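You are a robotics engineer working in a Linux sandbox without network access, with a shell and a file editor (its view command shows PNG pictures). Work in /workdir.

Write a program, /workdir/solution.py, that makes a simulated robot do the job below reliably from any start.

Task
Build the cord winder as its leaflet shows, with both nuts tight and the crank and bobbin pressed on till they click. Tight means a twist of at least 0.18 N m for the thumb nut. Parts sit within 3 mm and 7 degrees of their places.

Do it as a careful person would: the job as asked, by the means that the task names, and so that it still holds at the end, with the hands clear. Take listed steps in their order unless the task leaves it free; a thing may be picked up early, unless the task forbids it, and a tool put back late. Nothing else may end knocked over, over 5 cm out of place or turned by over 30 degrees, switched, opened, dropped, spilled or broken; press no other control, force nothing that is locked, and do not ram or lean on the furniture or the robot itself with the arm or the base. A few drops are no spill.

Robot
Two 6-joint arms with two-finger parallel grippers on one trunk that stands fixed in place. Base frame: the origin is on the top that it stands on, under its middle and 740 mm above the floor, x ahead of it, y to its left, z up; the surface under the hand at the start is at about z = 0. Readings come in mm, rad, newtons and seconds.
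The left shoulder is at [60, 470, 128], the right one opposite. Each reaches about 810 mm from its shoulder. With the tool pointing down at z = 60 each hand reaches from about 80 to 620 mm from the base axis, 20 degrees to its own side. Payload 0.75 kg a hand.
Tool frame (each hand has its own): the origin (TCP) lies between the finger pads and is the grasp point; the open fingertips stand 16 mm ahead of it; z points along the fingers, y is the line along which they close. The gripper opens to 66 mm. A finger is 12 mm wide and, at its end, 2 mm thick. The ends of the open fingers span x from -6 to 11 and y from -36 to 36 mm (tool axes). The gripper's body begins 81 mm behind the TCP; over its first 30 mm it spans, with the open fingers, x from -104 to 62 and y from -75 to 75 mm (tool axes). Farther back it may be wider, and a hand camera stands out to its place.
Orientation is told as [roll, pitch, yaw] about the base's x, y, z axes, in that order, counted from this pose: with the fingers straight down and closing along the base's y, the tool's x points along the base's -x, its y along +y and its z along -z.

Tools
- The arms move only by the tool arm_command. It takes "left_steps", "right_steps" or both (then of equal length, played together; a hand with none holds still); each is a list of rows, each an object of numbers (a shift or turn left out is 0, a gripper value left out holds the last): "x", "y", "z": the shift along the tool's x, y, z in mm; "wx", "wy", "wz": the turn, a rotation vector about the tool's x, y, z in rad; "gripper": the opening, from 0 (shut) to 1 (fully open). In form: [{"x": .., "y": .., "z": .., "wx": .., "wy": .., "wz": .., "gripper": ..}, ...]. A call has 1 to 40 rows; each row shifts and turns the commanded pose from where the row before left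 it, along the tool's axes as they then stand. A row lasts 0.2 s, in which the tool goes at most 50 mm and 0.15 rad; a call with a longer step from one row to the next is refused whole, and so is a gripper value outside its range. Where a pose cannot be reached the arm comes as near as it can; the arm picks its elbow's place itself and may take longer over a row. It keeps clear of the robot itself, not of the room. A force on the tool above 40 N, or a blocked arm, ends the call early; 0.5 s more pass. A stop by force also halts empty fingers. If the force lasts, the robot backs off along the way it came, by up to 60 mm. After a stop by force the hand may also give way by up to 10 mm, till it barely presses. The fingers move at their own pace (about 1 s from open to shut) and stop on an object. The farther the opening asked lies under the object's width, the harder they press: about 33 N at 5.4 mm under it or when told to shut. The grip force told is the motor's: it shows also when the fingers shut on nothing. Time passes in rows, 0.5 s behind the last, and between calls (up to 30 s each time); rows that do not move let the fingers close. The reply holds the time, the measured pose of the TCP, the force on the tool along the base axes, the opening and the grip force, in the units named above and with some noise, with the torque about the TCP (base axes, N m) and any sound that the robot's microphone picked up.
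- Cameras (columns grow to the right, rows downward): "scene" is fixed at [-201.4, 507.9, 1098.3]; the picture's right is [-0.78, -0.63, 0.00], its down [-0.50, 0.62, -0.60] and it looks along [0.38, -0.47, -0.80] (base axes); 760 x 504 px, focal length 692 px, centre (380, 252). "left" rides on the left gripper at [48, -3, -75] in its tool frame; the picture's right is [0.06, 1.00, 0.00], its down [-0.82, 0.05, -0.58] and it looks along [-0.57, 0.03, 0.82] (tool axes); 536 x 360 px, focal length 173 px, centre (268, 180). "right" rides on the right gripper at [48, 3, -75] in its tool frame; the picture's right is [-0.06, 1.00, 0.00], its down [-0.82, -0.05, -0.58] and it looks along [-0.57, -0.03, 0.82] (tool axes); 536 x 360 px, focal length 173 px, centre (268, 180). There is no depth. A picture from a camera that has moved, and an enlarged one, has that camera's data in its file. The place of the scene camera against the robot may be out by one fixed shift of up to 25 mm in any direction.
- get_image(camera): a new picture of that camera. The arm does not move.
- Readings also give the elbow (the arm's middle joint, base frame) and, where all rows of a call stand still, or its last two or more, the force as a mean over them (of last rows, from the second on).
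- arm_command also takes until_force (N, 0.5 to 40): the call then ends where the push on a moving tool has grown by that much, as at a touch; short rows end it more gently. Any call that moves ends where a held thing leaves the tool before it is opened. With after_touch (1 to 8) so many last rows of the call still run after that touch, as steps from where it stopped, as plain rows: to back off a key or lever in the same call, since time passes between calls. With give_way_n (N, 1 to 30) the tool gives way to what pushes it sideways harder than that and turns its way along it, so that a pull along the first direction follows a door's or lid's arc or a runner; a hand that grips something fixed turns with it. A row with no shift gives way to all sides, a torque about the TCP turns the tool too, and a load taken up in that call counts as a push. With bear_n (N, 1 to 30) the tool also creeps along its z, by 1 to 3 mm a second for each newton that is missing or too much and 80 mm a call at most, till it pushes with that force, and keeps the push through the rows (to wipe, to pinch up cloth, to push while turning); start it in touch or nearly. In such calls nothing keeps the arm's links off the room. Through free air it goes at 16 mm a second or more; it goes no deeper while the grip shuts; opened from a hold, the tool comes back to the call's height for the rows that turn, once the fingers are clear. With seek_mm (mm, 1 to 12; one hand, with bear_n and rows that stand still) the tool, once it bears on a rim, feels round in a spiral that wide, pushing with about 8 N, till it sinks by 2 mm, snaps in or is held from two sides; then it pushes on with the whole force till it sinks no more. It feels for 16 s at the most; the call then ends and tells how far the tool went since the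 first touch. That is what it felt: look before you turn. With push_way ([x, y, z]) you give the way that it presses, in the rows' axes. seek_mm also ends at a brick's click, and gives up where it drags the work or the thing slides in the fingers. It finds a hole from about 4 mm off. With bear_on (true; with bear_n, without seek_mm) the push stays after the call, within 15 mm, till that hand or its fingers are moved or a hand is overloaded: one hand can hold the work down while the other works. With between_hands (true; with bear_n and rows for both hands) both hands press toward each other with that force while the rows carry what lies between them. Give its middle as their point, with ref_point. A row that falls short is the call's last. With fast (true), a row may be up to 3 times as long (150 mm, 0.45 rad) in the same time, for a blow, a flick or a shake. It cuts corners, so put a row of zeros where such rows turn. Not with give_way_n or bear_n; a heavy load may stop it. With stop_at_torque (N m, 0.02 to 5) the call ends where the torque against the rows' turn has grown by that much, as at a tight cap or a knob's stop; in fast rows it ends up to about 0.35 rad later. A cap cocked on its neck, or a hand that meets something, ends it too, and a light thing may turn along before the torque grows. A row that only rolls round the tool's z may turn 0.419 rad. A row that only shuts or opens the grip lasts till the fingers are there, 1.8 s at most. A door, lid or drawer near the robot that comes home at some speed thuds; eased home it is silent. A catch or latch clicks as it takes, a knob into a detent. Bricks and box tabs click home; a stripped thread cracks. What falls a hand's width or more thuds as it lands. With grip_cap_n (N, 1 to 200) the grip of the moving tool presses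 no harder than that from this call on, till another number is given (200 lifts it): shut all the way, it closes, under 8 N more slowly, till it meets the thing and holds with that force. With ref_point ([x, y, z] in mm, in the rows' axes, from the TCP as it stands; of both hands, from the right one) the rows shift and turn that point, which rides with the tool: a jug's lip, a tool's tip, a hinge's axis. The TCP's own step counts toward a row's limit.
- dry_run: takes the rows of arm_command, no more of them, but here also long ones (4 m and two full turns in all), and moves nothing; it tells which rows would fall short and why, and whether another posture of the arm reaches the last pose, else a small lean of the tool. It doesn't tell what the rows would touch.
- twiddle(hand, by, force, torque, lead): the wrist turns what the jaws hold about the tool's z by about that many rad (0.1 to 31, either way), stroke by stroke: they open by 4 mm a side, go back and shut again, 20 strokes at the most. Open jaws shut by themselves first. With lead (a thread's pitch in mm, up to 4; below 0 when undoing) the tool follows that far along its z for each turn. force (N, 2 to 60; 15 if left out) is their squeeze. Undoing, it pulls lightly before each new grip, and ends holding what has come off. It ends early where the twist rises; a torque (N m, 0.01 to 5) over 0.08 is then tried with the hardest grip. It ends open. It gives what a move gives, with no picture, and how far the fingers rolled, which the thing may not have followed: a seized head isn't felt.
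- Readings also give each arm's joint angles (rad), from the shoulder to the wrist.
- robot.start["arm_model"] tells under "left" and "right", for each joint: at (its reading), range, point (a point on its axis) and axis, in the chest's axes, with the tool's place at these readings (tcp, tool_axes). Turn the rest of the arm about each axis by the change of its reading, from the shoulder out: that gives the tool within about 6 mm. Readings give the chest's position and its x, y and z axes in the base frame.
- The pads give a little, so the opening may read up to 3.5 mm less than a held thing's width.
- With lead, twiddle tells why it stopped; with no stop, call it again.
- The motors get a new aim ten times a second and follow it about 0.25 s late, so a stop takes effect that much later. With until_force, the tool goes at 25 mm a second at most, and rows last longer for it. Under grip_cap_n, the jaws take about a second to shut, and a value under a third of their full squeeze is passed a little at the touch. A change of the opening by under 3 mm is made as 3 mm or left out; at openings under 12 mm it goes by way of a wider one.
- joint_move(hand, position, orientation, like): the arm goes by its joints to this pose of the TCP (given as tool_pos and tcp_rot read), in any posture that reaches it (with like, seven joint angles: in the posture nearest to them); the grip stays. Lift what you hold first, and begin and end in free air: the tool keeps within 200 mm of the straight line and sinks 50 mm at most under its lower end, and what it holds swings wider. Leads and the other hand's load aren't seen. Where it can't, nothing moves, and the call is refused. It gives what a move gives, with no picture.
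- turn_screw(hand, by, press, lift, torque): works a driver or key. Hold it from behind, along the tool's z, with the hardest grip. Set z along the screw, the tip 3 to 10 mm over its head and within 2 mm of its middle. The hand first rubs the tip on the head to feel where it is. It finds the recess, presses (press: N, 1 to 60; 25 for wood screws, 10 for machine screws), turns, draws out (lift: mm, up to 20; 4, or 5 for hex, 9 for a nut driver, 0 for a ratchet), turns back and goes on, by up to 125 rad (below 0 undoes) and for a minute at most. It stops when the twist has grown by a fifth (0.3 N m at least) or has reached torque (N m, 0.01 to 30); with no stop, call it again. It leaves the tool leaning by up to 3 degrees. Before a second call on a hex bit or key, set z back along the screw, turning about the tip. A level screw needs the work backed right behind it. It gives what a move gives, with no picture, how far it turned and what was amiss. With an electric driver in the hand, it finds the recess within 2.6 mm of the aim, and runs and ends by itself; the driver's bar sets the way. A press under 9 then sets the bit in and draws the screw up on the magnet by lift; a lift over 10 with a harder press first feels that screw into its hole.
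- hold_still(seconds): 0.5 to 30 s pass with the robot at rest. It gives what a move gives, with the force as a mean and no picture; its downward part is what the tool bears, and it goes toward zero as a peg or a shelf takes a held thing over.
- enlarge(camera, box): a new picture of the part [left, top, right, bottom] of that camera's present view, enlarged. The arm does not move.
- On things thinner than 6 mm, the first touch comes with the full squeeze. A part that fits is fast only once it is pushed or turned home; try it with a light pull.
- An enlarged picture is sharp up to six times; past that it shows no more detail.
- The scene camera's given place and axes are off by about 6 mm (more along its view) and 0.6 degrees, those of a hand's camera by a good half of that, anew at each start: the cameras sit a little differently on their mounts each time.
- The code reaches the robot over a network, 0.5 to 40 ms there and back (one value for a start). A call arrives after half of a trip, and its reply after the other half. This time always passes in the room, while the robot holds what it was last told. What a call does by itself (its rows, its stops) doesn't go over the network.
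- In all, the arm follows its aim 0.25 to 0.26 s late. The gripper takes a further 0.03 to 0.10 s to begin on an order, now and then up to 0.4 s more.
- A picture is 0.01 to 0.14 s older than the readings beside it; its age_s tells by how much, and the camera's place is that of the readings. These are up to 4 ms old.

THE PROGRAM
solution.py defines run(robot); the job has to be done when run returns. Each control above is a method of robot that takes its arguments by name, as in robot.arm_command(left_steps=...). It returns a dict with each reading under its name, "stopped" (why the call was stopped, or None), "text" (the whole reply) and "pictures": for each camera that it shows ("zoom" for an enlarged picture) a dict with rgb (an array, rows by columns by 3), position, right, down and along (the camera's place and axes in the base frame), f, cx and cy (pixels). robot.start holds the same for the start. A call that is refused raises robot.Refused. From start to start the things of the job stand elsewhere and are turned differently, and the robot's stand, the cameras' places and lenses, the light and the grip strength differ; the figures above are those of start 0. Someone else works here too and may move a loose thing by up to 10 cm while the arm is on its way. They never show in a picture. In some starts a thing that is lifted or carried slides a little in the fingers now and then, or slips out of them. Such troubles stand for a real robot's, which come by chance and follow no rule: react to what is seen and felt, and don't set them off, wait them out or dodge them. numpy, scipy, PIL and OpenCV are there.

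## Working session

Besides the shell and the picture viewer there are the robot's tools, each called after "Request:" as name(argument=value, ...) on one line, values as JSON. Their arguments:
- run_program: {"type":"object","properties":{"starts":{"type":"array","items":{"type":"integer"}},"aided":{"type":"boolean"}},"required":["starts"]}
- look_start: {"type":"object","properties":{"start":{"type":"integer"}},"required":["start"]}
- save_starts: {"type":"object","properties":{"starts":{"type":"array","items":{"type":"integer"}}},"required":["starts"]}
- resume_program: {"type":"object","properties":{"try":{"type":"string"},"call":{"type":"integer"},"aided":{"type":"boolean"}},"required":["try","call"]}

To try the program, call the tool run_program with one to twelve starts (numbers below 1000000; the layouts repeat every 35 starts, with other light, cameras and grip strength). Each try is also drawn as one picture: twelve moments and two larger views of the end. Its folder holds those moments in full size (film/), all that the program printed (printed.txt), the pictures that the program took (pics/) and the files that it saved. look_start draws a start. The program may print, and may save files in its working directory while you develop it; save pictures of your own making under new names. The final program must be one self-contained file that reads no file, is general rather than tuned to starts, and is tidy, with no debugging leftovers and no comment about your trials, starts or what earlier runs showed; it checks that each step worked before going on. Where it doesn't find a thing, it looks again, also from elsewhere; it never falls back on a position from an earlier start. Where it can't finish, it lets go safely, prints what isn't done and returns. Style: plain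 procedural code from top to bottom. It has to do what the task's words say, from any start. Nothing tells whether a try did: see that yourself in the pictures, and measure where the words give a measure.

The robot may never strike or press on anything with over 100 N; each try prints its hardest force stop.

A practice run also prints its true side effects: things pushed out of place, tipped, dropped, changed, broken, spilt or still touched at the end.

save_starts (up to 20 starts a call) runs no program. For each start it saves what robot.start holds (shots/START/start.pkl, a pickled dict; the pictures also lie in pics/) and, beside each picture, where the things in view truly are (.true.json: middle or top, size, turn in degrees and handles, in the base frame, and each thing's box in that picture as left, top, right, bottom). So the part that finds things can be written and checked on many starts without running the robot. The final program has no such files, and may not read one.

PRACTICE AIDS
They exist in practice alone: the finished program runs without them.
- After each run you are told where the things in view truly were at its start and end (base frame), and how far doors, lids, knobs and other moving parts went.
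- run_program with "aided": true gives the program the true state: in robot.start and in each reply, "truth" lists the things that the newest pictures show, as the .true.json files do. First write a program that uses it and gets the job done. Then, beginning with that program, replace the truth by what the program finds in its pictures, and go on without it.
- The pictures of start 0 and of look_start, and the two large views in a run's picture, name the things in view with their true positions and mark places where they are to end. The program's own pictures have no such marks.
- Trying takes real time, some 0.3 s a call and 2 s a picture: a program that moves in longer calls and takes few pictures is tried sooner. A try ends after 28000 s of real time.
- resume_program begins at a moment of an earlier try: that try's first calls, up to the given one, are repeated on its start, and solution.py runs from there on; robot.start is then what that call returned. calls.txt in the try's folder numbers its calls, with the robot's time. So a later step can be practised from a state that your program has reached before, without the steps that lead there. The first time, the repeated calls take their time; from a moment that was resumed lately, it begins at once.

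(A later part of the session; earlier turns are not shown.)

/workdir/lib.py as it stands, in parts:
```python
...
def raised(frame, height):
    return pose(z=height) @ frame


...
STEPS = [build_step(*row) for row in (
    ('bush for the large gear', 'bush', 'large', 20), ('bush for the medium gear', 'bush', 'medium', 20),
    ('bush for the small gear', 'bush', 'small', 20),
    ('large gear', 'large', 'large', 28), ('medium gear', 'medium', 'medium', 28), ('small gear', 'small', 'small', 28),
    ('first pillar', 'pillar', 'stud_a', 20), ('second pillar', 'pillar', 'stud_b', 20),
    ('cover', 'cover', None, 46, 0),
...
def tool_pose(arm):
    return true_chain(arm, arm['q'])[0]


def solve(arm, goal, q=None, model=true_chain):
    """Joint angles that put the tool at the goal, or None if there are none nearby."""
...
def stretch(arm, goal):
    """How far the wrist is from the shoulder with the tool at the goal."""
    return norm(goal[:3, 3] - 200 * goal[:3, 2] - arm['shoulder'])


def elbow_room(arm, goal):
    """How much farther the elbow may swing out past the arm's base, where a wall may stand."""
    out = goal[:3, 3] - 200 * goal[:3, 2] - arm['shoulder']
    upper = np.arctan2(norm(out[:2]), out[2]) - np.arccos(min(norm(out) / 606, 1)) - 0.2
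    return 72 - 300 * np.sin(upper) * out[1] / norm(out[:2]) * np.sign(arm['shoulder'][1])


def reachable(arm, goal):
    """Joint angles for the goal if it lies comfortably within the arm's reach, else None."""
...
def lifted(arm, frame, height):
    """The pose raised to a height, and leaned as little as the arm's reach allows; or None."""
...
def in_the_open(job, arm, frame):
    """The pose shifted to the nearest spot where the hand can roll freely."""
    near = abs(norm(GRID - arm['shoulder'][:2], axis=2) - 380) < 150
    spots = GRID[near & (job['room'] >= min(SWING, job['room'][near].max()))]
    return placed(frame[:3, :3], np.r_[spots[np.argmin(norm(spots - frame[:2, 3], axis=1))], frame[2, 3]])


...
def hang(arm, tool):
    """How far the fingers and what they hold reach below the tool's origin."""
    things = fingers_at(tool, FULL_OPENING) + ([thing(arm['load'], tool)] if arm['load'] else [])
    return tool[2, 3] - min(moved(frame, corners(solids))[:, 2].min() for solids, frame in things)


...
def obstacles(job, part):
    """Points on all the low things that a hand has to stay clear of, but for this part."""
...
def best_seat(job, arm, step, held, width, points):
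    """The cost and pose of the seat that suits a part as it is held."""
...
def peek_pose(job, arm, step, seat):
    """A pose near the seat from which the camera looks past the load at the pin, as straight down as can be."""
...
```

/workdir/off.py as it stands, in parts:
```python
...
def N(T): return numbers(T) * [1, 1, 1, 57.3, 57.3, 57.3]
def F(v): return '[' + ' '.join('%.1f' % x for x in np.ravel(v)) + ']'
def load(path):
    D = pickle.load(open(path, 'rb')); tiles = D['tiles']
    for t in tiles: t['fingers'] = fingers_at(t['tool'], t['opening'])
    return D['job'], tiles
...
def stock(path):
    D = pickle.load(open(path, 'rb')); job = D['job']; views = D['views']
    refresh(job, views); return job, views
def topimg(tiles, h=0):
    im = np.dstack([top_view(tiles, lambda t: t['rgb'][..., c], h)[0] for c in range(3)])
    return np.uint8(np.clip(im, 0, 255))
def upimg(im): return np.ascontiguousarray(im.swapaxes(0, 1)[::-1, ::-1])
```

```bash
cd /workdir && cat src/80_building.py src/90_main.py; cat dev_hooks.py full.py build.sh
```

```text
# ---------------------------------------------------------------- building

TIGHT, PITCH, THREAD = 0.18, 1.0, 6.0
# For the parts that are pressed on: the height of the top, and the opening of the fingers that press it.
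PRESSED = dict(bobbin=(30, 23), crank=(13.6, 0))
OFFSETS = [(0, 0), (0, 0), (0, 0)] + [(0.9 * np.cos(a), 0.9 * np.sin(a)) for a in np.arange(6) * 2.1 + np.arange(6) // 3]


def sight_base(job, arm):
    """Measures the board's pose afresh from where the hand is. Returns whether it is found about where it was."""
    tiles = snap(arm, WIDE)
    screens = assembled(job) + ([thing(arm['load'], tiles[0]['tool'])] if arm['load'] else [])
    fits, frame = [], job['board']
    for shifts in [(0, 0)], [(0, y) for y in range(-24, 25, 8)], [(x, 0) for x in range(-40, 41, 8)]:
        fits += [fit_board(tiles, frame @ pose(*shift), screens, (6, 3, 1.5, 0.8), (3, 3, 0.05, 0.0005, 0.0005, 0.03))
                 for shift in shifts]
        frame, slab, pins = max(fits, key=lambda result: result[1] + result[2] / 2)
        if slab > 0.78 and pins > 0.35 and norm(gap(frame, job['board'])[:3]) < 2:
            break
    if slab > 0.6:
        job['board'] = level(frame)
    return slab > 0.6


def seek_base(job, arm):
    """Looks for a board that is not where it was, from high above and from several sides."""
    for number, roll in enumerate((0, 1.5, -1.5, 2.6, -2.6)):
        goal = board_view(job, arm, roll, 2.4 * number, 280)
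        if goal is not None:
            travel(job, arm, goal)
            both = sight_board(job, snap(arm, WIDE))
            if both:
                job['board'] = level(both[0][0])
                return
    raise RuntimeError('the base is not to be seen')


def sight_pin(job, arm, step):
    """Shifts the board's pose to a close-up of the step's pin, or of all that the cover goes onto."""
    if step['pin'] is None:
        marks = BOARD[1:] + [solid(moved(part['pose'], piece['points']), piece['paint'])
                             for part in job['built'] for piece in KINDS[part['kind']]['solids']]
        tiles, screens = close_ups(arm, 'cover', raised(job['board'] @ step['seat'], -10), 12), []
        spread = (1.5, 1.5, 0.5, 0.002, 0.002, 0.004)
    else:
        x, y, radius, tip = step['pin']
        marks = [pin(x, y, radius, tip)] + rims(tip, radius - 0.75, x=x, y=y)
        tiles = snap(arm, [box_around(arm, moved(job['board'], [(x, y, tip)]), 0)])
        screens = [thing(arm['load'], tiles[0]['tool'])]
        screens += [(solids if tip < 80 else [piece for piece in solids if piece['paint'] != 'steel'], frame)
                    for solids, frame in assembled(job)]
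        spread = (1.5, 1.5, 0.01, 0.0001, 0.0001, 0.0001)
    frame, support, _ = fit(marks, job['board'], tiles, screens, spread, (3, 1.6, 0.9, 0.5), 0.4)
    support = support.sum() / (len(support) + 10)
    if support > 0.4:
        job['board'] = level(frame)
    return frame, support, marks, tiles


def tool_for(job, arm, seat, height):
    """The tool's pose that holds the load over its seat, with its foot at this height."""
    return job['board'] @ raised(seat, height - seat[2, 3]) @ inv(arm['load']['pose'])


def foot_height(arm, step):
    return moved(tool_pose(arm) @ arm['load']['pose'], step['bores'])[:, 2].max()


def over_seat(job, arm, seat, back=0.0):
    """The pose that holds the load over its seat, clear of the work, or so far back from there; None if out of reach."""
    tool = tool_for(job, arm, seat, seat[2, 3])
    ahead = tool[:3, 0] * (1, 1, 0) / norm(tool[:2, 0])
    return lifted(arm, pose(*(-back * ahead)) @ tool, job['top'] + hang(arm, tool) + 9)


def peek_pose(job, arm, step, seat):
    """A pose near the seat from which the camera looks past the load at the pin, as straight down as can be."""
    best = np.inf, over_seat(job, arm, seat)
    for back in range(-20, 100, 10) if step['pin'] else ():
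        tool = over_seat(job, arm, seat, back)
        if tool is not None and headroom(job, arm, tool) > 12:
            tip = moved(job['board'], (*step['pin'][:2], step['pin'][3]))
            view = dict(camera=tool @ arm['mount'], f=arm['f'], centre=np.array([WIDTH, HEIGHT]) / 2)
            ray = np.linspace(view['camera'][:3, 3], tip, 50)
            free = clearance(ray, [thing(arm['load'], tool)] + fingers_at(tool, arm['opening'])).min()
            if free > 6 and pixels(view, tip)[1] > 22 and norm((ray[0] - tip)[:2]) < best[0]:
                best = norm((ray[0] - tip)[:2]), tool
    return best[1]


def enter(job, arm, step):
    """Carries the held part to its pin and gets its bore over the tip. Returns the seat that it is bound for."""
    for again in range(3):
        cost, seat = best_seat(job, arm, step, arm['load']['pose'], arm['opening'], obstacles(job, None))
        if cost > 150:
            raise RuntimeError('the place of the %s is out of reach' % step['name'])
        travel(job, arm, peek_pose(job, arm, step, seat))
        if sight_base(job, arm):
            break
        seek_base(job, arm)
    for count, offset in enumerate(OFFSETS):
        if count:
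            withdraw(arm, 12)
            slide(arm, over_seat(job, arm, seat))
            slide(arm, peek_pose(job, arm, step, seat), calm=True)
            sight_base(job, arm)
        sight_load(arm)
        sight_pin(job, arm, step)
        slide(arm, over_seat(job, arm, seat), calm=step['pin'] is None)
        slide(arm, tool_for(job, arm, seat, step['entry'] + 7))
        sight_load(arm)
        between = (step['entry'] - step['last']) / 2
        goal = pose(*offset) @ tool_for(job, arm, seat, step['last'] + between - 1)
        poise(arm, goal, 5 + between, 0.5, moved(arm['load']['pose'], step['bores']))
        dip(arm, goal[2, 3] - between - 5, 2.5)
        if foot_height(arm, step) < step['last'] - 2.5:
            sight_load(arm)
            if foot_height(arm, step) < step['last'] - 2.5:
                return seat
    raise RuntimeError('the %s does not go onto its pin' % step['name'])


def lower(job, arm, step, seat):
    """Slides the held part down its pin to its seat, and rocks it where it catches."""
    catches = 0
    while foot_height(arm, step) > seat[2, 3] + 0.8:
        before = foot_height(arm, step)
        slide(arm, tool_for(job, arm, seat, max(before - 10, seat[2, 3] - 1.5 - 2.5 * catches)), pace=6)
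        if foot_height(arm, step) > before - 1:
            catches += 1
            if foot_height(arm, step) < seat[2, 3] + 2.5 + 2 * (step['kind'] in PRESSED):
                break
            if catches > 3:
                raise RuntimeError('the %s catches on its way down' % step['name'])
            rock = np.eye(6)[5] * (0.12 if step['kind'] in ('medium', 'small') else 0) + 0.7 * SWAY
            drive(arm, swaying(arm['aim'], rock))


def swing_room(job, arm):
    """The two angles between which the wrist can roll with the hand clear of everything tall."""
    ends = []
    for way in -1, 1:
        q = arm['q'].copy()
        while way * q[5] < 2.75 and headroom(job, arm, true_chain(arm, q + np.eye(6)[5] * 0.1 * way)[0]) > 5:
            q[5] += 0.1 * way
        ends.append(q[5])
    return ends


def regrip(job, arm, nut, angle):
    """Opens the fingers round a nut on its stud, rolls the wrist to an angle, and takes a new grip, true to its middle."""
    set_fingers(arm, KINDS['nut']['width'] + 9)
    roll(arm, angle - arm['q'][5])
    nut['pose'], support = fit_resting(job, 'nut', [nut['pose']], close_ups(arm, 'nut', nut['pose'], 10), 6, 1)
    if support < 0.5:
        raise RuntimeError('the nut is not between the fingers')
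    tool = tool_pose(arm)
    x, y, z = moved(inv(tool), nut['pose'][:3, 3])
    if abs(x) > 2 or abs(y) > 2.5 or not 17.5 < z < 23.5:
        grip(job, arm, nut, tool)
    else:
        set_fingers(arm, 0)
    if not holding(arm):
        raise RuntimeError('the fingers have lost the nut')


def screw_on(job, arm, step):
    """Runs the held nut down its stud stroke by stroke, and tightens it in small steps while measuring the twist.

    Fingers that slip far round a tight nut roll off it, so they take a new grip after every few such steps.
    """
    first, last = swing_room(job, arm)
    rest = min(foot_height(arm, step) - step['seat'][2, 3], THREAD)
    nut = dict(kind='nut', on_pin=True, pose=raised(level(tool_pose(arm) @ arm['load']['pose']), step['seat'][2, 3] + rest))
    turned, slipped, strained, twists = 0.0, 0.0, 0, []
    while turned < 70 and strained < 25:
        angle = 0.07 if strained else 1.05 if turned < (rest - 1.2) * 2 * PI / PITCH else 0.27
        if arm['q'][5] + angle > last + 0.2 or arm['reply']['stopped']:
            regrip(job, arm, nut, first)
            slipped = 0.0
        elif slipped > 0.2 or strained % 5 == 4:
            regrip(job, arm, nut, arm['q'][5] + (PI / 2 if arm['q'][5] < first + PI / 2 else -PI / 2))
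            slipped = 0.0
        twists.append(roll(arm, angle))
        met = np.array(twists) - min(np.median(twists[:20]), 0.07)
        turned, slipped, strained = turned + angle, slipped + angle * (met[-1] > 0.2), (strained + 1) * (met[-1] > 0.09)
        if strained >= 6 and np.sort(met[-strained:])[-3:].mean() > TIGHT + (0.09 if strained < 16 else 0.02):
            return np.sort(met[-strained:])[-3:].mean()
    raise RuntimeError('the %s does not get tight' % step['name'])


def press_on(job, arm, step, seat):
    """Presses the part that rests on its shaft home with the fingertips."""
    top, opening = PRESSED[step['kind']]
    held = arm['load']['pose']
    let_go(job, arm)
    for _ in range(3):
        if arm['clicked']:
            return
        goal = job['board'] @ seat @ inv(held)
        goal = pose(*moved(job['board'] @ seat, (0, 0, top + 2)), rz=heading(goal) + PI) @ DOWN @ pose(x=-PAD_X, z=-FINGER_TIP)
        slide(arm, raised(goal, 12), opening=opening)
        poise(arm, goal, 5, 1.2, TIP_CORNERS)
        dip(arm, goal[2, 3] - 3, 4)
        bear_down(arm, 32)
        rise(job, arm)
        set_fingers(arm, FULL_OPENING)
        sight_base(job, arm)
    if not arm['clicked']:
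        raise RuntimeError('the %s does not click' % step['name'])


def sight_on_pin(job, arm, step, seat, heights):
    """The pose on the board of a part that is seen on its pin, sought at some heights over its seat; or None."""
    kind, fits = KINDS[step['kind']], []
    tiles = close_ups(arm, step['kind'], job['board'] @ raised(seat, np.mean(heights)), 8 + max(heights))
    for height in heights:
        frame, support = fit_part(kind, job['board'] @ raised(seat, height), tiles, assembled(job), (1, 1, 2, 0.03, 0.03, 0.1), 3)
        aside = (moved(inv(job['board']) @ frame, step['bores']) - moved(seat, step['bores']))[:, :2]
        if support > 0.48 and norm(aside, axis=1).max() < 2.5 and tilt(frame) < 0.1:
            fits.append((support, frame))
    if not fits:
        return None
    frame = max(fits, key=lambda result: result[0])[1]
    return inv(job['board']) @ (fit_eye(frame, tiles) if step['kind'] == 'guide' else frame)


def finish(job, arm, seat, step):
    """Brings a part that is held on its pin home, lets go, and checks from above that it sits in its place."""
    arm['load']['on_pin'] = True
    if step['kind'] == 'nut':
        screw_on(job, arm, step)
    else:
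        lower(job, arm, step, seat)
    if step['kind'] in PRESSED:
        press_on(job, arm, step, seat)
    else:
        let_go(job, arm)
    frame = sight_on_pin(job, arm, step, seat, [0])
    if frame is None and sight_base(job, arm):
        frame = sight_on_pin(job, arm, step, seat, [0])
    if (frame is None or frame[2, 3] > seat[2, 3] + 2.8
            or step['keyed'] and abs(wrapped(heading(frame) - heading(seat), KINDS[step['kind']]['period'])) > 0.1):
        raise RuntimeError('the %s does not sit in its place' % step['name'])
    job['built'].append(dict(kind=step['kind'], pose=pose(*seat[:3, 3], rz=heading(frame))))
    job['top'] = max(job['top'], moved(seat, corners(KINDS[step['kind']]['solids']))[:, 2].max())


# ---------------------------------------------------------------- the job

def bring(job, step):
    """Fetches a step's part and gets it onto its pin. Returns the arm that holds it, and its seat."""
    for _ in range(5):
        arm, direct = take(job, step)
        if direct:
            return arm, enter(job, arm, step)
        set_down(job, arm, step)
    raise RuntimeError('the %s cannot be taken the right way up' % step['name'])


def free_hands(job, step):
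    """Lifts both hands clear. What they carry is set down, and what is on its pin stays there."""
    for arm in job['arms'].values():
        read(arm, arm['robot'].hold_still(seconds=0.5))
        if holding(arm) and not arm['load'].get('on_pin'):
            relax(arm)
            rise(job, arm)
            set_down(job, arm, step)
        else:
            let_go(job, arm)


def regain(job, step):
    """After a mishap, takes hold of the part again where it was left on its pin, or else seeks and brings it anew."""
    free_hands(job, step)
    place = job['board'] @ raised(step['seat'], 60) @ DOWN
    arm = take_turn(job, min(job['arms'], key=lambda hand: stretch(job['arms'][hand], place)))
    seek_base(job, arm)
    part, points = dict(kind=step['kind'], pose=job['board'] @ seats(job, step)[0]), obstacles(job, None)
    _, _, tool = min(grasps(job, part), key=lambda grasp: 20 * abs(grasp[0]) + hindrance(job, arm, grasp[2], grasp[1], points))
    clear = max(job['top'], step['entry'] + corners(KINDS[step['kind']]['solids'])[:, 2].max())
    travel(job, arm, lifted(arm, tool, clear + 22), FULL_OPENING)
    sight_base(job, arm)
    frame = sight_on_pin(job, arm, step, seats(job, step)[0], np.arange(0, step['last'] - step['seat'][2, 3] - 2, 4))
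    if frame is None:
        look_around(job)
        return bring(job, step)
    grip(job, arm, dict(part, pose=job['board'] @ frame), tool)
    return arm, min(seats(job, step), key=lambda seat: abs(wrapped(heading(seat) - heading(frame))))


def get_ready(job):
    """Finds the board, learns the arms' errors from it, and finds the parts."""
    views = survey(job)
    board = spot_board(refresh(job, views))
    if board is None:
        raise RuntimeError('the base is not to be seen')
    job['board'] = board
    calibrate(job)
    take_stock(job, views)


def run(robot):
    job = dict(arms={hand: make_arm(robot, hand) for hand in ('left', 'right')}, top=66.0, built=[],
               surveys=0, misses=[])
    chart_room(job, np.zeros(GRID.shape[:2], bool))
    mishaps = 0
    while len(job['built']) < len(STEPS) and mishaps < 6:
        step = STEPS[len(job['built'])]
        try:
            if 'loose' not in job:
                get_ready(job)
            finish(job, *(regain if mishaps else bring)(job, step), step)
        except Exception as trouble:
            print('%s: %s' % (step['name'], trouble))
            mishaps += 1
        else:
            mishaps = 0
            for arm in job['arms'].values():
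                arm['clicked'] = False
    with suppress(Exception):
        free_hands(job, step)
    for arm in job['arms'].values():
        with suppress(Exception):
            park(job, arm)
    left = [step['name'] for step in STEPS[len(job['built']):]]
    print('Not done: ' + ', '.join(left) if left else 'The cord winder is built.')


import pickle, time, os, glob
from PIL import Image
np.set_printoptions(precision=2, suppress=True, linewidth=200)
def N(T): return numbers(T) * [1, 1, 1, 57.3, 57.3, 57.3]
def F(v): return '[' + ' '.join('%.1f' % x for x in np.ravel(v)) + ']'
def slim(tiles): return [{k: t[k] for k in ('rgb', 'f', 'centre', 'q', 'opening', 'hand', 'tool', 'camera')} for t in tiles]
def bare(job):
    return dict(job, arms={h: {k: v for k, v in a.items() if k not in ('robot', 'reply')} for h, a in job['arms'].items()})
DEV = dict(calls=0, t=0.0, log=None, n=0, job=None, shots=[], reply=None)


def L(*a):
    if DEV['log'] is None: DEV['log'] = open('log.txt', 'w')
    print('%d/%.0f' % (DEV['calls'], DEV['t']), *a, file=DEV['log'], flush=True)


class Counted:
    def __init__(self, robot): self._r = robot; self.start = robot.start; self.Refused = robot.Refused
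    def __getattr__(self, name):
        f = getattr(self._r, name)
        def g(*a, **k):
            DEV['calls'] += 1
            if DEV['t'] > DEV.get('limit', 3000): L('!! time limit'); raise SystemExit
            r = f(*a, **k); DEV['t'] = r.get('t', DEV['t'])
            extra = [l for l in r['text'].split('\n') if not l.startswith(('t:', 'left_', 'right_', 'chest')) and l.strip() and 'joints allow' not in l and 'stops so far' not in l]
            if r.get('stopped'): extra.append(' '.join('%s %s %s open %s' % (h, r[h + '_tool_pos'], r[h + '_tcp_rot'], r[h + '_opening']) for h in ('left', 'right') if h in r['stopped']))
            if name not in ('enlarge', 'hold_still', 'get_image') and extra: L('   >>', name, ' | '.join(extra)[:400])
            if r.get('truth'): DEV['truth'] = r['truth']
            return r
        return g


def _wrap(name, after, before=None):
    f = globals()[name]
    def g(*a, **k):
        t0 = time.process_time(); s = before(*a, **k) if before else None
        try: r = f(*a, **k)
        except Exception as e:
            if not getattr(e, 'seen', 0):
                import traceback
                L('!!', name, e if isinstance(e, RuntimeError) else traceback.format_exc()); e.seen = 1; keep('err')
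            raise
        DEV['s'] = s; after(r, time.process_time() - t0, *a, **k); return r
    globals()[name] = g


def keep(tag):
    for k, tiles in enumerate(DEV['shots'][-2:]):
        pickle.dump(dict(tiles=slim(tiles), job=bare(DEV['job'])), open('%s_%d_%d.pkl' % (tag, DEV['calls'], k), 'wb'))


def checkpoint(job, tag):
    pickle.dump(dict(job=bare(job), calls=DEV['calls'], fresh=1), open('ck_%s.pkl' % tag, 'wb')); L('checkpoint', tag)


def attach(robot, path):
    D = pickle.load(open(path, 'rb')); job = DEV['job'] = D['job']; DEV['calls'] = D.get('calls', 111); robot = Counted(robot)
    job.setdefault('surveys', 1); job.setdefault('misses', [])
    for a in job['arms'].values():
        a.setdefault('clicked', False)
        if 'signs' not in a:
            a['signs'] = np.r_[np.ones(5), np.sign(a['axes'][5] @ a['tool'][:3, 2])]
            for k in 'at', 'aim', 'trim': a[k] = a[k] * a['signs']
            a['axes'] = a['axes'] * a['signs'][:, None]; a['errors'][5] *= a['signs'][5]
        pass; a['robot'] = robot; read(a, robot.hold_still(seconds=0.5))
        if 'fresh' not in D: anchor(a)
    return job, D


def overlay(tiles, things, tag):
    ims = []
    for t in tiles:
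        img = t['rgb'].copy()
        for solids, T in things:
            P, _, _ = outline(solids, T, t['camera'], t['fingers'], 1.2)
            for u in pixels(t, moved(T, P)):
                if 0 <= u[0] < WIDTH - 1 and 0 <= u[1] < HEIGHT - 1: img[int(u[1]):int(u[1]) + 2, int(u[0]):int(u[0]) + 2] = (0, 255, 0)
        ims.append(img)
    Image.fromarray(np.hstack(ims)).save('v%04d_%s.jpg' % (DEV['calls'], tag), quality=85)


def _snap(r, dt, *a): DEV['shots'] = DEV['shots'][-3:] + [r]
def _fit_part(r, dt, kind, guess, tiles, *a):
    DEV['fit'] = (kind, guess, tiles, r)
def _last(tag):
    kind, guess, tiles, (frame, support) = DEV['fit']; overlay(tiles, [(kind['solids'], frame)], tag)
    return 'sup %.2f d %s' % (support, F(gap(guess, frame) * [1, 1, 1, 57.3, 57.3, 57.3]))
_wrap('snap', _snap)
_wrap('fit_part', _fit_part)
_wrap('choose', lambda r, dt, job, step: L('choose', step['name'], F(middle(r[0])), 'score %.2f' % r[0]['score'], r[1][0]['hand'], 'lean %.0f' % (180 - 57.3 * tilt(r[1][1])), 'direct' if r[1][2] else 'relay', '%.0fs' % dt))
_wrap('find_again', lambda r, dt, job, arm, part: L(' find', r and (F(middle(r) - middle(part)), 'sup %.2f score %.2f' % (r['support'], r['score']))) or (r is None and len(glob.glob('find_*')) < 12 and keep('find')))
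_wrap('poise', lambda r, dt, *a: DEV.update(goal=a[1], probes=a[4]) or L('  poise miss %.2f calls %d' % (r, DEV['calls'] - DEV['s'])), lambda *a: DEV['calls'])
_wrap('dip', lambda r, dt, arm, *a: a[1] and L('  dip left %.1f calls %d force %s' % (r, DEV['calls'] - DEV['s'], F(arm['force'])), 'off', F(DEV['goal'][:3, :3].T @ ((moved(tool_pose(arm), DEV['probes']) - moved(DEV['goal'], DEV['probes'])).mean(0) * (1, 1, 0)))[:-5] if 'goal' in DEV else ''), lambda *a: DEV['calls'])
_wrap('sight_load', lambda r, dt, arm, *a: L('  load', _last('load'), 'held', F(arm['load']['pose'][:3, 3]), 'open %.1f' % arm['opening']))
def _fit_board(r, dt, *a): DEV.setdefault('fb', []).append(r)
_wrap('fit_board', _fit_board)
_wrap('sight_base', lambda r, dt, job, arm: L('  base', r, ' '.join('%.2f/%.2f' % f[1:] for f in DEV['fb']), 'd', F(N(inv(DEV['s']) @ job['board'])[[0, 1, 5]])) or overlay(DEV['shots'][-1], [(BOARD, job['board'])], 'board'), lambda job, *a: DEV.update(fb=[]) or job['board'])
_wrap('seek_base', lambda r, dt, job, arm: L('  seek', F(N(job['board'])[[0, 1, 5]])))
_wrap('roll', lambda r, dt, arm, a: 0 < a < 1.1 and DEV.setdefault('tw', []).append('%.0f' % (100 * r) + ('(stop %.1f)' % arm['opening'] if arm['reply']['stopped'] else '')))
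def _regrip(job, arm, nut, angle): L('  tw', ' '.join(DEV['tw'])); DEV['tw'] = []
_wrap('regrip', lambda r, dt, job, arm, nut, a: L('  regrip', _last('nut'), 'nut', F(nut['pose'][:3, 3]), 'in tool', F(moved(inv(DEV['shots'][-1][0]['tool']), nut['pose'][:3, 3]))), _regrip)
_wrap('screw_on', lambda r, dt, *a: L('  screwed', r, ' '.join(DEV['tw'])), lambda *a: DEV.update(tw=[]))
_wrap('sight_pin', lambda r, dt, job, arm, step: L('  pin sup %.2f' % r[1], 'd', F(N(inv(DEV['s'] @ step['seat']) @ r[0] @ step['seat']))) or overlay(r[3], [(r[2], r[0])], 'pin'), lambda job, *a: job['board'])
_wrap('lower', lambda r, dt, job, arm, step, seat: L('  lowered to %.1f calls %d force %s' % (foot_height(arm, step) - seat[2, 3], DEV['calls'] - DEV['s'], F(arm['force']))), lambda *a: DEV['calls'])
_wrap('sight_on_pin', lambda r, dt, job, arm, step, seat, h: L(' on_pin', None if r is None else F(N(inv(seat) @ r)), _last('seated')) or (r is None and keep('seated')))
_wrap('take_stock', lambda r, dt, job, views: (len(glob.glob('stock_*')) < 3 and pickle.dump(dict(job=bare(job), views=[slim(v) for v in views]), open('stock_%d.pkl' % DEV['calls'], 'wb'))) or L('stock %.0fs' % dt, ' '.join('%s%s%.2f%s' % (p['kind'], F(middle(p)[:2]), p['score'], '*' * int(tilt(p['pose']) > 0.5)) for p in job['loose'])))


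def _entered(seat, dt, job, arm, step):
    tool = tool_pose(arm); f = tool @ arm['load']['pose']; b = job['board']
    d = (moved(f, step['bores']) - moved(b @ seat, step['bores'])) * (1, 1, 0)
    L('  entered', step['kind'], arm['hand'], 'off', F((d @ tool[:3, :3])[:, :2]), 'tilt %.1f' % (57.3 * tilt(f)))
_wrap('enter', _entered)
_wrap('set_fingers', lambda r, dt, arm, o: o == 0 and L('  shut to %.1f force %.1f' % (arm['opening'], arm['reply'][arm['hand'] + '_grip_force'])))

def _drive(r, dt, arm, *a): DEV.setdefault('dr', []).append('%s%s' % (F(arm['force']), '%.1f' % tool_pose(arm)[2, 3]))
_wrap('drive', _drive)
_wrap('bear_down', lambda r, dt, arm, *a: L('  pressed', arm['clicked'], 'moved', F(tool_pose(arm)[:3, 3] - DEV['s']), ' '.join(DEV['dr'][-5:])), lambda arm, *a: DEV.update(dr=[]) or tool_pose(arm)[:3, 3])
_wrap('fit_eye', lambda r, dt, frame, tiles: L('   eye %.1f %.1fs' % (57.3 * heading(inv(frame) @ r), dt)) or overlay(tiles, [(EYE, r)], 'eye'))
for _n in 'take', 'grip', 'press_on', 'travel', 'bring', 'survey': _wrap(_n, lambda *a: None)
_wrap('regain', lambda *a: None, lambda job, step: checkpoint(job, str(DEV['calls'])))
_wrap('set_down', lambda r, dt, job, arm, step: L(' set down', F(job['loose'][-1]['pose'][:3, 3])))
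_wrap('finish', lambda r, dt, job, arm, seat, step: L('DONE', step['name'], 'cpu %.0f' % time.process_time()) or checkpoint(job, str(DEV['calls'])))
_wrap('get_ready', lambda r, dt, job: L('ready', F(N(job['board']))) or checkpoint(job, str(DEV['calls'])), lambda job: DEV.update(job=job))
_wrap('fit_errors', lambda r, dt, arms, s, b: DEV.update(cal=r[1]))
_wrap('calibrate', lambda r, dt, job: L('cal', F(DEV['cal']), 'mounts', ' '.join('%.2f' % a['mount_support'] for a in job['arms'].values())))
main_run = run


def find_checkpoint(robot):
    """The checkpoint that belongs to the moment that is resumed."""
    import glob
    for path in sorted(glob.glob('/workdir/runs/*/ck_*.pkl'))[::-1]:
        n = path.split('ck_')[1][:-4]
        log = path.split('ck_')[0] + 'log.txt'
        for l in open(log):
            if l.rstrip().endswith('checkpoint ' + n) and abs(float(l.split()[0].split('/')[1]) - robot.start['t']) < 0.6:
                D = pickle.load(open(path, 'rb'))
                q = np.array(robot.start['right_joint angles'])[JOINTS], np.array(robot.start['left_joint angles'])[JOINTS]
                if all(abs(D['job']['arms'][h]['q'][:3] - v[:3]).max() < 0.03 for h, v in zip(('right', 'left'), q)): return path


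def go_on(robot, mishap=0, until=15):
    """Runs the main loop from a checkpoint."""
    path = find_checkpoint(robot)
    job, D = attach(robot, path); L('from', path)
    import inspect
    src = inspect.getsource(main_run).replace("len(job['built']) < len(STEPS)", "len(job['built']) < %d" % until).split('\n')
    body = '\n'.join(['def rest(job):', '    mishaps = %d' % mishap] + src[4:])
    exec(body, globals()); rest(job)


def run(robot):
    main_run(Counted(robot))
#!/bin/bash
# build.sh            -> final solution.py
# build.sh exp.py     -> solution.py with dev helpers and an experiment appended
cd /workdir
cat src/*.py > lib.py
if [ -n "$1" ]; then cat lib.py dev_which.py dev_hooks.py "$1" > solution.py; else cp lib.py solution.py; fi
python3 -m py_compile solution.py
```

```bash
cd /workdir && python3 digest.py 034 10 11 12 | cut -c1-1500; echo; grep -n -A22 "DONE first thumb" runs/034_start10/log.txt | cut -c1-330; echo; grep -n -A22 "DONE first thumb" runs/034_start11/log.txt | cut -c1-330
```

```text
== runs/034_start10
cal [0.5 0.4 0.2 0.8 0.4 0.6 0.3 0.4 0.5 0.3 0.3 0.2] mounts 0.86 0.85
 b:R [151/205 grip the bush is not between the fingers] R b:R b:R11 largea:Rx2 medgea:L>(slid -0 0 -4 0 0 -4)R smagea:R29(slid 1 2 -1 2 -0 6) firpil:R secpil:R11 cov:Rx2 firthu:R(0.29) | R29>R {988/1275 stopped in row 11 (right hand): the arm was blocked (hand on}  [988/1275 drive the right arm was stopped in row 11 (right hand): the arm was blocked (hand on somet] R>?R29> {1108/1482 stopped in row 15 (right hand): the force on the tool passed}  [1108/1482 drive the right arm was stopped in row 15 (right hand): the force on the tool passed its l] L34>?R17>? [1317/1788 choose no second thumb nut is found where a hand can get at it] L34>?R17>? [1527/2124 choose no second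 thumb nut is found where a hand can get at it] R17>? [1730/2470 choose no second thumb nut is found where a h x0 1940/2806
== runs/034_start11
cal [0.3 0.5 1.5 0.2 0.7 0.4 0.4 0.2 0.3 0.5 0.4 0.3] mounts 0.85 0.84
 b:Rx2 b:R b:L11>R largea:R medgea:L29 smagea:R firpil:R secpil:R cov:R(pin0.41)(pin0.36)x4 firthu:R(0.28) | R29>R {938/1209 stopped in row 18 (right hand): the arm was blocked (hand on}  [938/1209 drive the right arm was stopped in row 18 (right hand): the arm was blocked (hand on somet] R>? [1106/1447 choose no second thumb nut is found where a hand can get at it] L>?R50>? [1292/1760 choose no second thumb nut is found where a hand can get at it] L>?L34>?L34>?R26>? [1489/2098 choose no second thumb nut is found where a hand can get at it] R>?R>?R>?L>?L17>?R50>? [1771/2604 take the second thumb nut is not where it was seen] L26>?R?R43>? [2012/3001 time limit]  x0 2012/3001
== runs/034_start12
cal [0.3 0.4 0.5 1.7 0.6 0.3 0.5 0.4 0.2 0.4 0.3 0.2] mounts 0.84 0.86
 b:R b:R b:R | L11 [295/425 travel the left arm has no way to a pose]  [298/430 travel the left arm has no way to a pose]  [300/432 travel the left arm has no way to a pose]  [302/434 travel the left arm has no way to a pose]  [304/437 travel the left arm has no way to a pose]  [306/440 travel the left arm has no way to a pose]  [308/442 travel the left arm has no way to a pose]  [308/442 travel the left arm has no way to a pose]  x0 308/442

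248:956/1217 DONE first thumb nut cpu 112
249-956/1217 checkpoint 956
250-956/1217 choose second thumb nut [122.5 -352.5 6.2] score 1.60 right lean 29 relay 0s
251-959/1225  find ('[1.3 -0.9 -0.8]', 'sup 0.74 score 1.67')
252-964/1234   poise miss 0.41 calls 1
253-966/1236   dip left 0.3 calls 2 force [-2.0 -3.6 1.9] off [-0.9 -0.3 
254-967/1236   shut to 24.9 force 28.3
255-971/1242   load sup 0.67 d [0.2 -0.1 -0.1 -0.4 0.2 0.2] held [-3.9 -0.2 21.0] open 24.9
256-974/1251   load sup 0.68 d [-0.0 -0.0 0.1 -0.3 0.2 0.1] held [-3.7 -0.2 20.9] open 24.9
257-981/1264   poise miss 3.49 calls 2
258-983/1266   dip left -0.1 calls 2 force [-5.1 4.4 1.8] off [-2.3 0.2 
259-987/1272  set down [307.1 -639.6 0.0]
260-987/1272 choose second thumb nut [307.1 -639.6 6.5] score 1.50 right lean -0 direct 0s
261-988/1275    >> arm_command stopped in row 11 (right hand): the arm was blocked (hand on something outside); the commanded pose is now the measured one | right [277.4, -593.7, 120.6] [-0.047, 0.107, 0.527] open 65.7
262-988/1275 !! drive the right arm was stopped in row 11 (right hand): the arm was blocked (hand on something outside); the commanded pose is now the measured one
263-988/1275 checkpoint 988
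264-1002/1291   seek [338.4 -162.0 -91.9]
265-1008/1300   base True 0.84/0.75 d [-0.1 0.1 0.1]
266-1010/1302  on_pin None sup 0.10 d [0.4 0.8 0.1 -0.1 -0.1 -0.3]
267-1054/1352 stock 31s spool[532.8 -384.3]1.69 bobbin[382.3 -375.3]1.68 crank[118.0 105.0]1.61* guide[322.2 227.8]1.52 nut[442.2 -166.1]1.14*
268-1054/1352 choose second thumb nut [442.2 -166.1 13.2] score 1.14 right lean -0 relay 5s
269-1063/1398  find None
270-1106/1444 stock 30s bobbin[381.6 -375.2]1.75 crank[119.1 105.2]1.71* spool[532.8 -385.1]1.66 nut[305.7 -640.1]1.63 guide[322.3 227.6]1.58

252:902/1149 DONE first thumb nut cpu 80
253-902/1149 checkpoint 902
254-902/1149 choose second thumb nut [164.8 -338.0 6.0] score 1.56 right lean 29 relay 0s
255-905/1156  find ('[0.4 0.7 -0.6]', 'sup 0.72 score 1.64')
256-910/1165   poise miss 1.06 calls 1
257-913/1167   dip left 0.6 calls 3 force [-1.1 -1.2 2.0] off [-1.1 -0.2 
258-914/1168   shut to 24.6 force 33.3
259-918/1174   load sup 0.65 d [0.2 0.0 0.4 -0.8 -0.1 -0.3] held [-3.7 -0.2 20.9] open 24.6
260-921/1183   load sup 0.67 d [-0.1 -0.3 0.2 -0.0 0.0 -0.0] held [-3.3 -0.2 20.9] open 24.4
261-927/1193   poise miss 2.31 calls 1
262-933/1198   dip left 0.9 calls 6 force [-7.5 2.8 6.1] off [-1.6 0.8 
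263-937/1204  set down [504.1 -640.4 0.0]
264-937/1204 choose second thumb nut [504.1 -640.4 6.5] score 1.50 right lean -0 direct 0s
265-938/1209    >> arm_command stopped in row 18 (right hand): the arm was blocked (hand on something outside); the commanded pose is now the measured one | right [514.0, -571.3, 129.2] [0.016, 0.028, -0.267] open 66.0
266-938/1209 !! drive the right arm was stopped in row 18 (right hand): the arm was blocked (hand on something outside); the commanded pose is now the measured one
267-938/1209 checkpoint 938
268-952/1226   seek [320.3 -131.3 -89.1]
269-958/1236   base True 0.84/0.76 d [-0.3 -0.4 -0.0]
270-960/1237  on_pin None sup 0.16 d [-1.0 0.4 0.1 0.3 -0.9 0.2]
271-1010/1286 stock 30s bobbin[425.0 -360.0]1.69 spool[249.1 -512.8]1.63 guide[448.9 89.2]1.59 crank[329.4 73.7]1.56* nut[446.9 -206.0]1.10*
272-1010/1286 choose second thumb nut [446.9 -206.0 12.8] score 1.10 right lean -0 relay 0s
273-1019/1329  find None
274-1062/1373 stock 29s spool[248.1 -512.7]1.69 crank[328.4 73.0]1.66* bobbin[425.6 -359.9]1.65 guide[448.9 89.6]1.58
```

```bash
cd /workdir && grep -n -A22 "DONE bush for the small" runs/034_start12/log.txt | cut -c1-260; cat off.py | head -60; ls runs/034_start10 | tr '\n' ' ' | cut -c1-1500
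```

```text
57:280/394 DONE bush for the small gear cpu 62
58-280/394 checkpoint 280
59-280/394 choose large gear [134.6 130.3 26.4] score 1.68 left lean 11 direct 1s
60-284/409  find ('[-0.5 -2.8 1.6]', 'sup 0.81 score 1.74')
61-290/420   poise miss 0.71 calls 2
62-292/422   dip left -1.1 calls 2 force [0.1 5.0 1.3] off [1.1 0.4 
63-293/423   shut to 16.6 force 29.9
64-295/425   load sup 0.81 d [-0.1 -0.1 -0.5 -0.0 -0.0 1.9] held [3.8 0.0 25.8] open 16.6
65-295/425 !! travel the left arm has no way to a pose
66-295/425 checkpoint 295
67-298/430 !! travel the left arm has no way to a pose
68-298/430 checkpoint 298
69-300/432 !! travel the left arm has no way to a pose
70-300/432 checkpoint 300
71-302/434 !! travel the left arm has no way to a pose
72-302/434 checkpoint 302
73-304/437 !! travel the left arm has no way to a pose
74-304/437 checkpoint 304
75-306/440 !! travel the left arm has no way to a pose
76-308/442 !! travel the left arm has no way to a pose
77-308/442 !! travel the left arm has no way to a pose
from lib import *
import pickle, time
from PIL import Image
np.set_printoptions(precision=2, suppress=True, linewidth=200)
def N(T): return numbers(T) * [1, 1, 1, 57.3, 57.3, 57.3]
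def F(v): return '[' + ' '.join('%.1f' % x for x in np.ravel(v)) + ']'
def load(path):
    D = pickle.load(open(path, 'rb')); tiles = D['tiles']
    for t in tiles: t['fingers'] = fingers_at(t['tool'], t['opening'])
    return D['job'], tiles
def over(tiles, things):
    ims = []
    for t in tiles:
        img = t['rgb'].copy()
        for solids, T in things:
            P, _, _ = outline(solids, T, t['camera'], t['fingers'], 1.5)
            for u in pixels(t, moved(T, P)):
                if 0 <= u[0] < WIDTH - 1 and 0 <= u[1] < HEIGHT - 1: img[int(u[1]):int(u[1]) + 2, int(u[0]):int(u[0]) + 2] = (0, 255, 0)
        ims.append(img)
    return ims
def sheet(ims, cols, w=1400):
    cw = w // cols; ch = cw * 360 // 536
    W = Image.new('RGB', (cw * cols, ch * ((len(ims) + cols - 1) // cols)))
    for i, m in enumerate(ims): W.paste(Image.fromarray(m).resize((cw, ch)), (cw * (i % cols), ch * (i // cols)))
    W.save('pics/a.jpg', quality=85)
def stock(path):
    D = pickle.load(open(path, 'rb')); job = D['job']; views = D['views']
    refresh(job, views); return job, views
def topimg(tiles, h=0):
    im = np.dstack([top_view(tiles, lambda t: t['rgb'][..., c], h)[0] for c in range(3)])
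    return np.uint8(np.clip(im, 0, 255))
def upimg(im): return np.ascontiguousarray(im.swapaxes(0, 1)[::-1, ::-1])
calls.txt ck_1108.pkl ck_1317.pkl ck_143.pkl ck_151.pkl ck_1527.pkl ck_1730.pkl ck_275.pkl ck_322.pkl ck_367.pkl ck_432.pkl ck_511.pkl ck_556.pkl ck_604.pkl ck_653.pkl ck_748.pkl ck_956.pkl ck_988.pkl err_1108_0.pkl err_1108_1.pkl err_1317_0.pkl err_1317_1.pkl err_151_0.pkl err_151_1.pkl err_1527_0.pkl err_1527_1.pkl err_1730_0.pkl err_1730_1.pkl err_1940_0.pkl err_1940_1.pkl err_988_0.pkl err_988_1.pkl film film.png find_1063_0.pkl find_1063_1.pkl find_1176_0.pkl find_1176_1.pkl find_1229_0.pkl find_1229_1.pkl find_1386_0.pkl find_1386_1.pkl find_1439_0.pkl find_1439_1.pkl find_1641_0.pkl find_1641_1.pkl log.txt pics printed.txt seated_1010_0.pkl seated_1010_1.pkl seated_1130_0.pkl seated_1130_1.pkl seated_1340_0.pkl seated_1340_1.pkl seated_1550_0.pkl seated_1550_1.pkl seated_174_0.pkl seated_174_1.pkl seated_1753_0.pkl seated_1753_1.pkl seated_949_0.pkl seated_949_1.pkl solution.py stock_1054.pkl stock_143.pkl stock_223.pkl v0172_board.jpg v0174_seated.jpg v0241_load.jpg v0247_board.jpg v0249_load.jpg v0251_pin.jpg v0255_load.jpg v0267_load.jpg v0275_seated.jpg v0292_load.jpg v0298_board.jpg v0300_load.jpg v0302_pin.jpg v0306_load.jpg v0313_load.jpg v0322_seated.jpg v0337_load.jpg v0343_board.jpg v0345_load.jpg v0347_pin.jpg v0351_load.jpg v0359_load.jpg v0367_seated.jpg v0381_load.jpg v0387_board.jpg v0389_load.jpg v0391_pin.jpg v0395_load.jpg v0409_board.jpg v0411_load.jpg v0413_pin.jpg v0417_load.jpg v0425_load.jpg v0432_seated.jpg v0448_load.jpg v0451_load.jpg v0483_lo
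```

```bash
cd /workdir && cat > t30.py <<'E'
from off import *
import sys, glob
ims=[]
for r in sys.argv[1:]:
    p=sorted(glob.glob('runs/%s/stock_*.pkl'%r), key=lambda s:int(s.split('_')[-1][:-4]))[0]
    job, views = stock(p)
    tiles=[t for v in views for t in v]
    im=topimg(tiles).copy()
    im2=im.copy()
    edge=(abs(job['room'])<3)
    im2[edge]=(255,0,0)
    im2[abs(job['room']-70)<1.6]=(0,255,0)
    ims.append(upimg(im2))
W=np.vstack([np.hstack(ims[i:i+2]) if len(ims[i:i+2])==2 else np.hstack([ims[i],ims[i]*0]) for i in range(0,len(ims),2)])
Image.fromarray(W).resize((W.shape[1]*2,W.shape[0]*2)).save('pics/a.jpg',quality=88)
E
./build.sh full.py; python3 t30.py 034_start10 034_start11 034_start12 034_start13
```

```text
(no output)
```

View /workdir/pics/a.jpg

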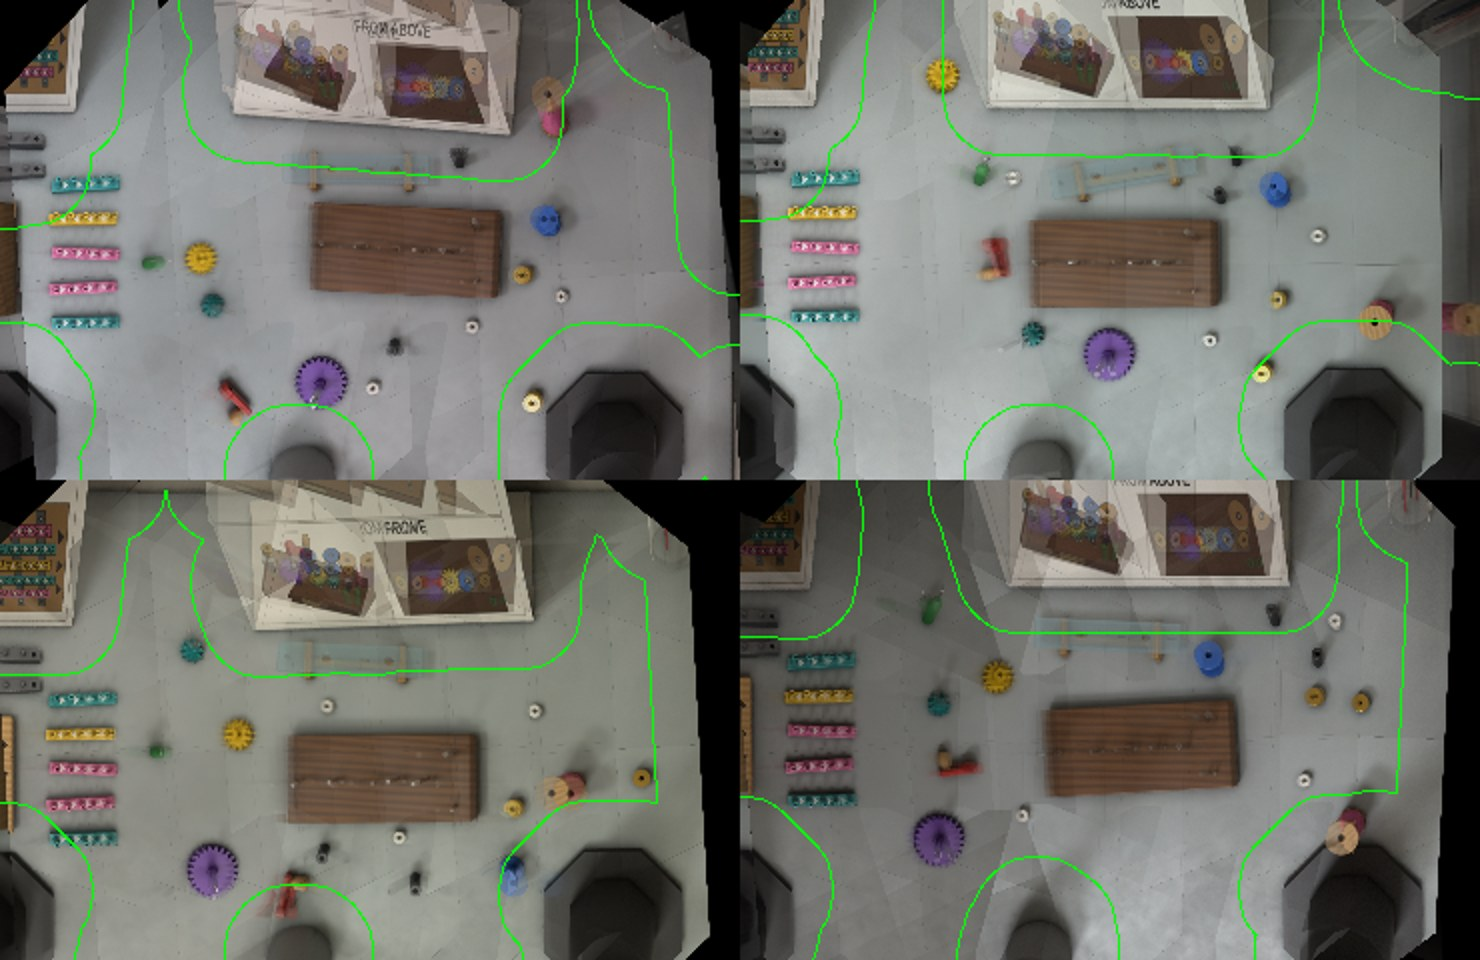

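View /workdir/runs/034_start10/film.png

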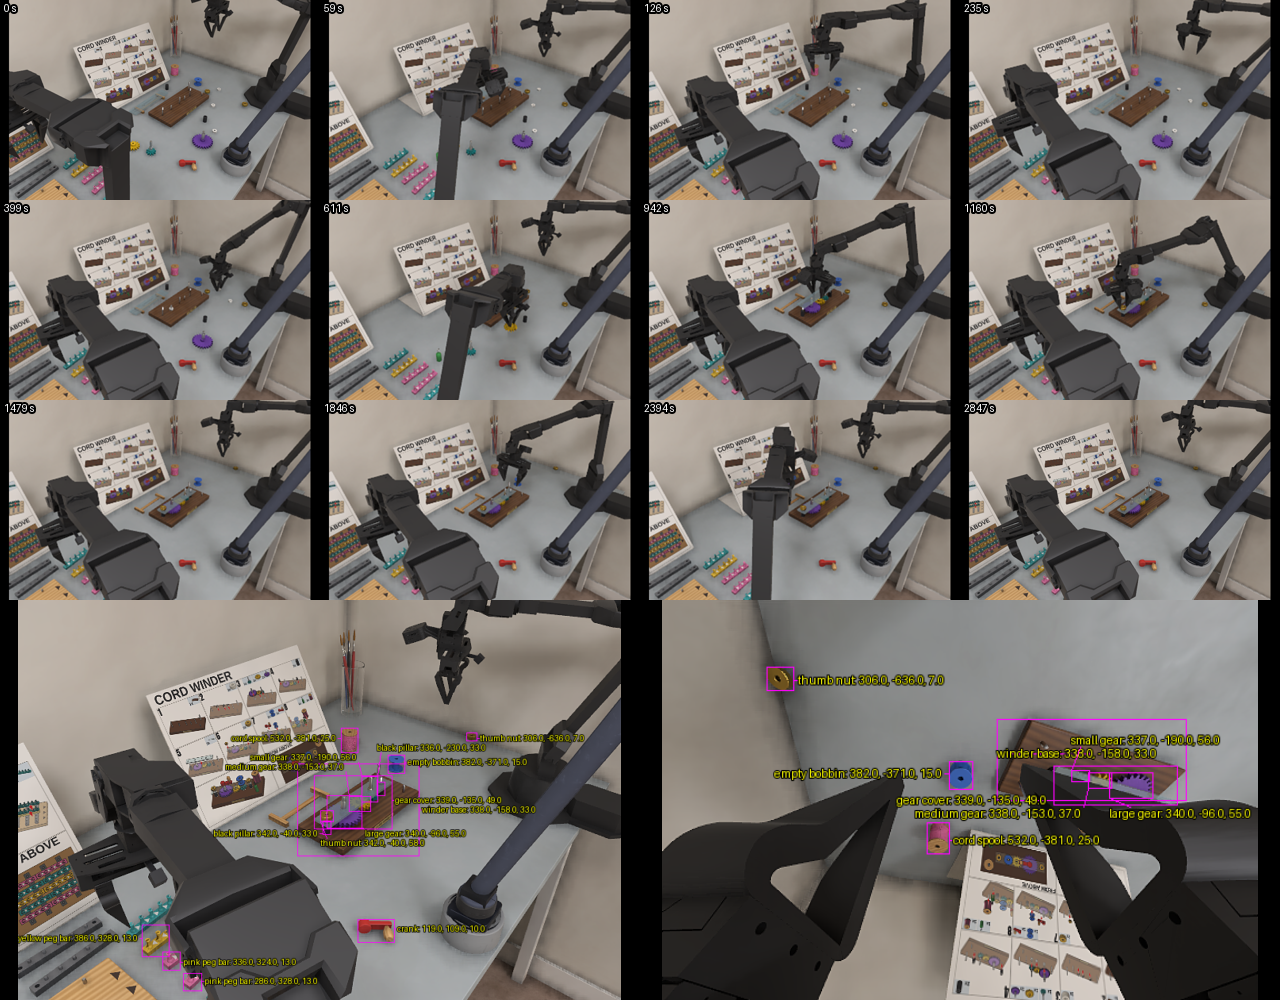

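```bash
cd /workdir && cat > t31.py <<'E'
from off import *
D=pickle.load(open('runs/034_start12/ck_295.pkl','rb')); job=D['job']; arm=job['arms']['left']
step=STEPS[3]
print(F(N(tool_pose(arm))), arm['q'], arm['range'])
cost, seat = best_seat(job, arm, step, arm['load']['pose'], arm['opening'], obstacles(job, None))
goal=peek_pose(job,arm,step,seat); print(cost, F(N(goal)), reachable(arm,goal))
ends = tool_pose(arm), goal
height = job['top'] + max(hang(arm, frame) for frame in ends) + 22
up, down = (lifted(arm, frame, height) for frame in ends)
hubs = [lifted(arm, in_the_open(job, arm, frame), height) for frame in ends]
print(height, up is None, down is None, [h is None for h in hubs])
for h in (0,5,10,20,30):
    fr=raised(ends[0],h); print(h, stretch(arm,fr), elbow_room(arm,fr), solve(arm,fr), reachable(arm,fr))
E
python3 t31.py; python3 - <<'E'
import json,glob,collections
P=collections.defaultdict(list)
for f in sorted(glob.glob('/workdir/shots/*/pics/*scene.true.json')):
    d=json.load(open(f)); 
    things=d if isinstance(d,list) else d.get('things',d)
    for t in things:
        P[t['name']].append((t.get('middle') or t.get('top')))
import numpy as np
for k,v in P.items():
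    v=np.array(v); print(k,len(v),v.min(0).round(),v.max(0).round())
E
```

```text
[132.6 126.8 26.5 -52.9 160.8 5.4] [ 1.46  0.23  2.   -0.18  0.99 -2.2 ] [[-3.05  3.05]
 [-1.82  1.22]
 [ 0.03  3.11]
 [-3.05  3.05]
 [-1.83  2.2 ]
 [-3.05  3.05]]
0.6217282987173922 [291.0 -100.9 101.0 84.0 141.1 -14.5] [ 1.2   0.76  0.84 -0.01  1.19 -0.11]
118.28689185046291 True False [True, False]
0 381.0083268449764 139.61865101518453 None None
5 382.28137824266577 136.72200262312663 None None
10 383.61537922379466 133.8836640087362 None None
20 386.46367646756045 128.38769407356642 None None
30 389.54792680828206 123.14148332694185 None NoneTraceback (most recent call last):
  File "<stdin>", line 10, in <module>
    return umr_minimum(a, axis, None, out, keepdims, initial, where)
TypeError: '<=' not supported between instances of 'NoneType' and 'NoneType'
```

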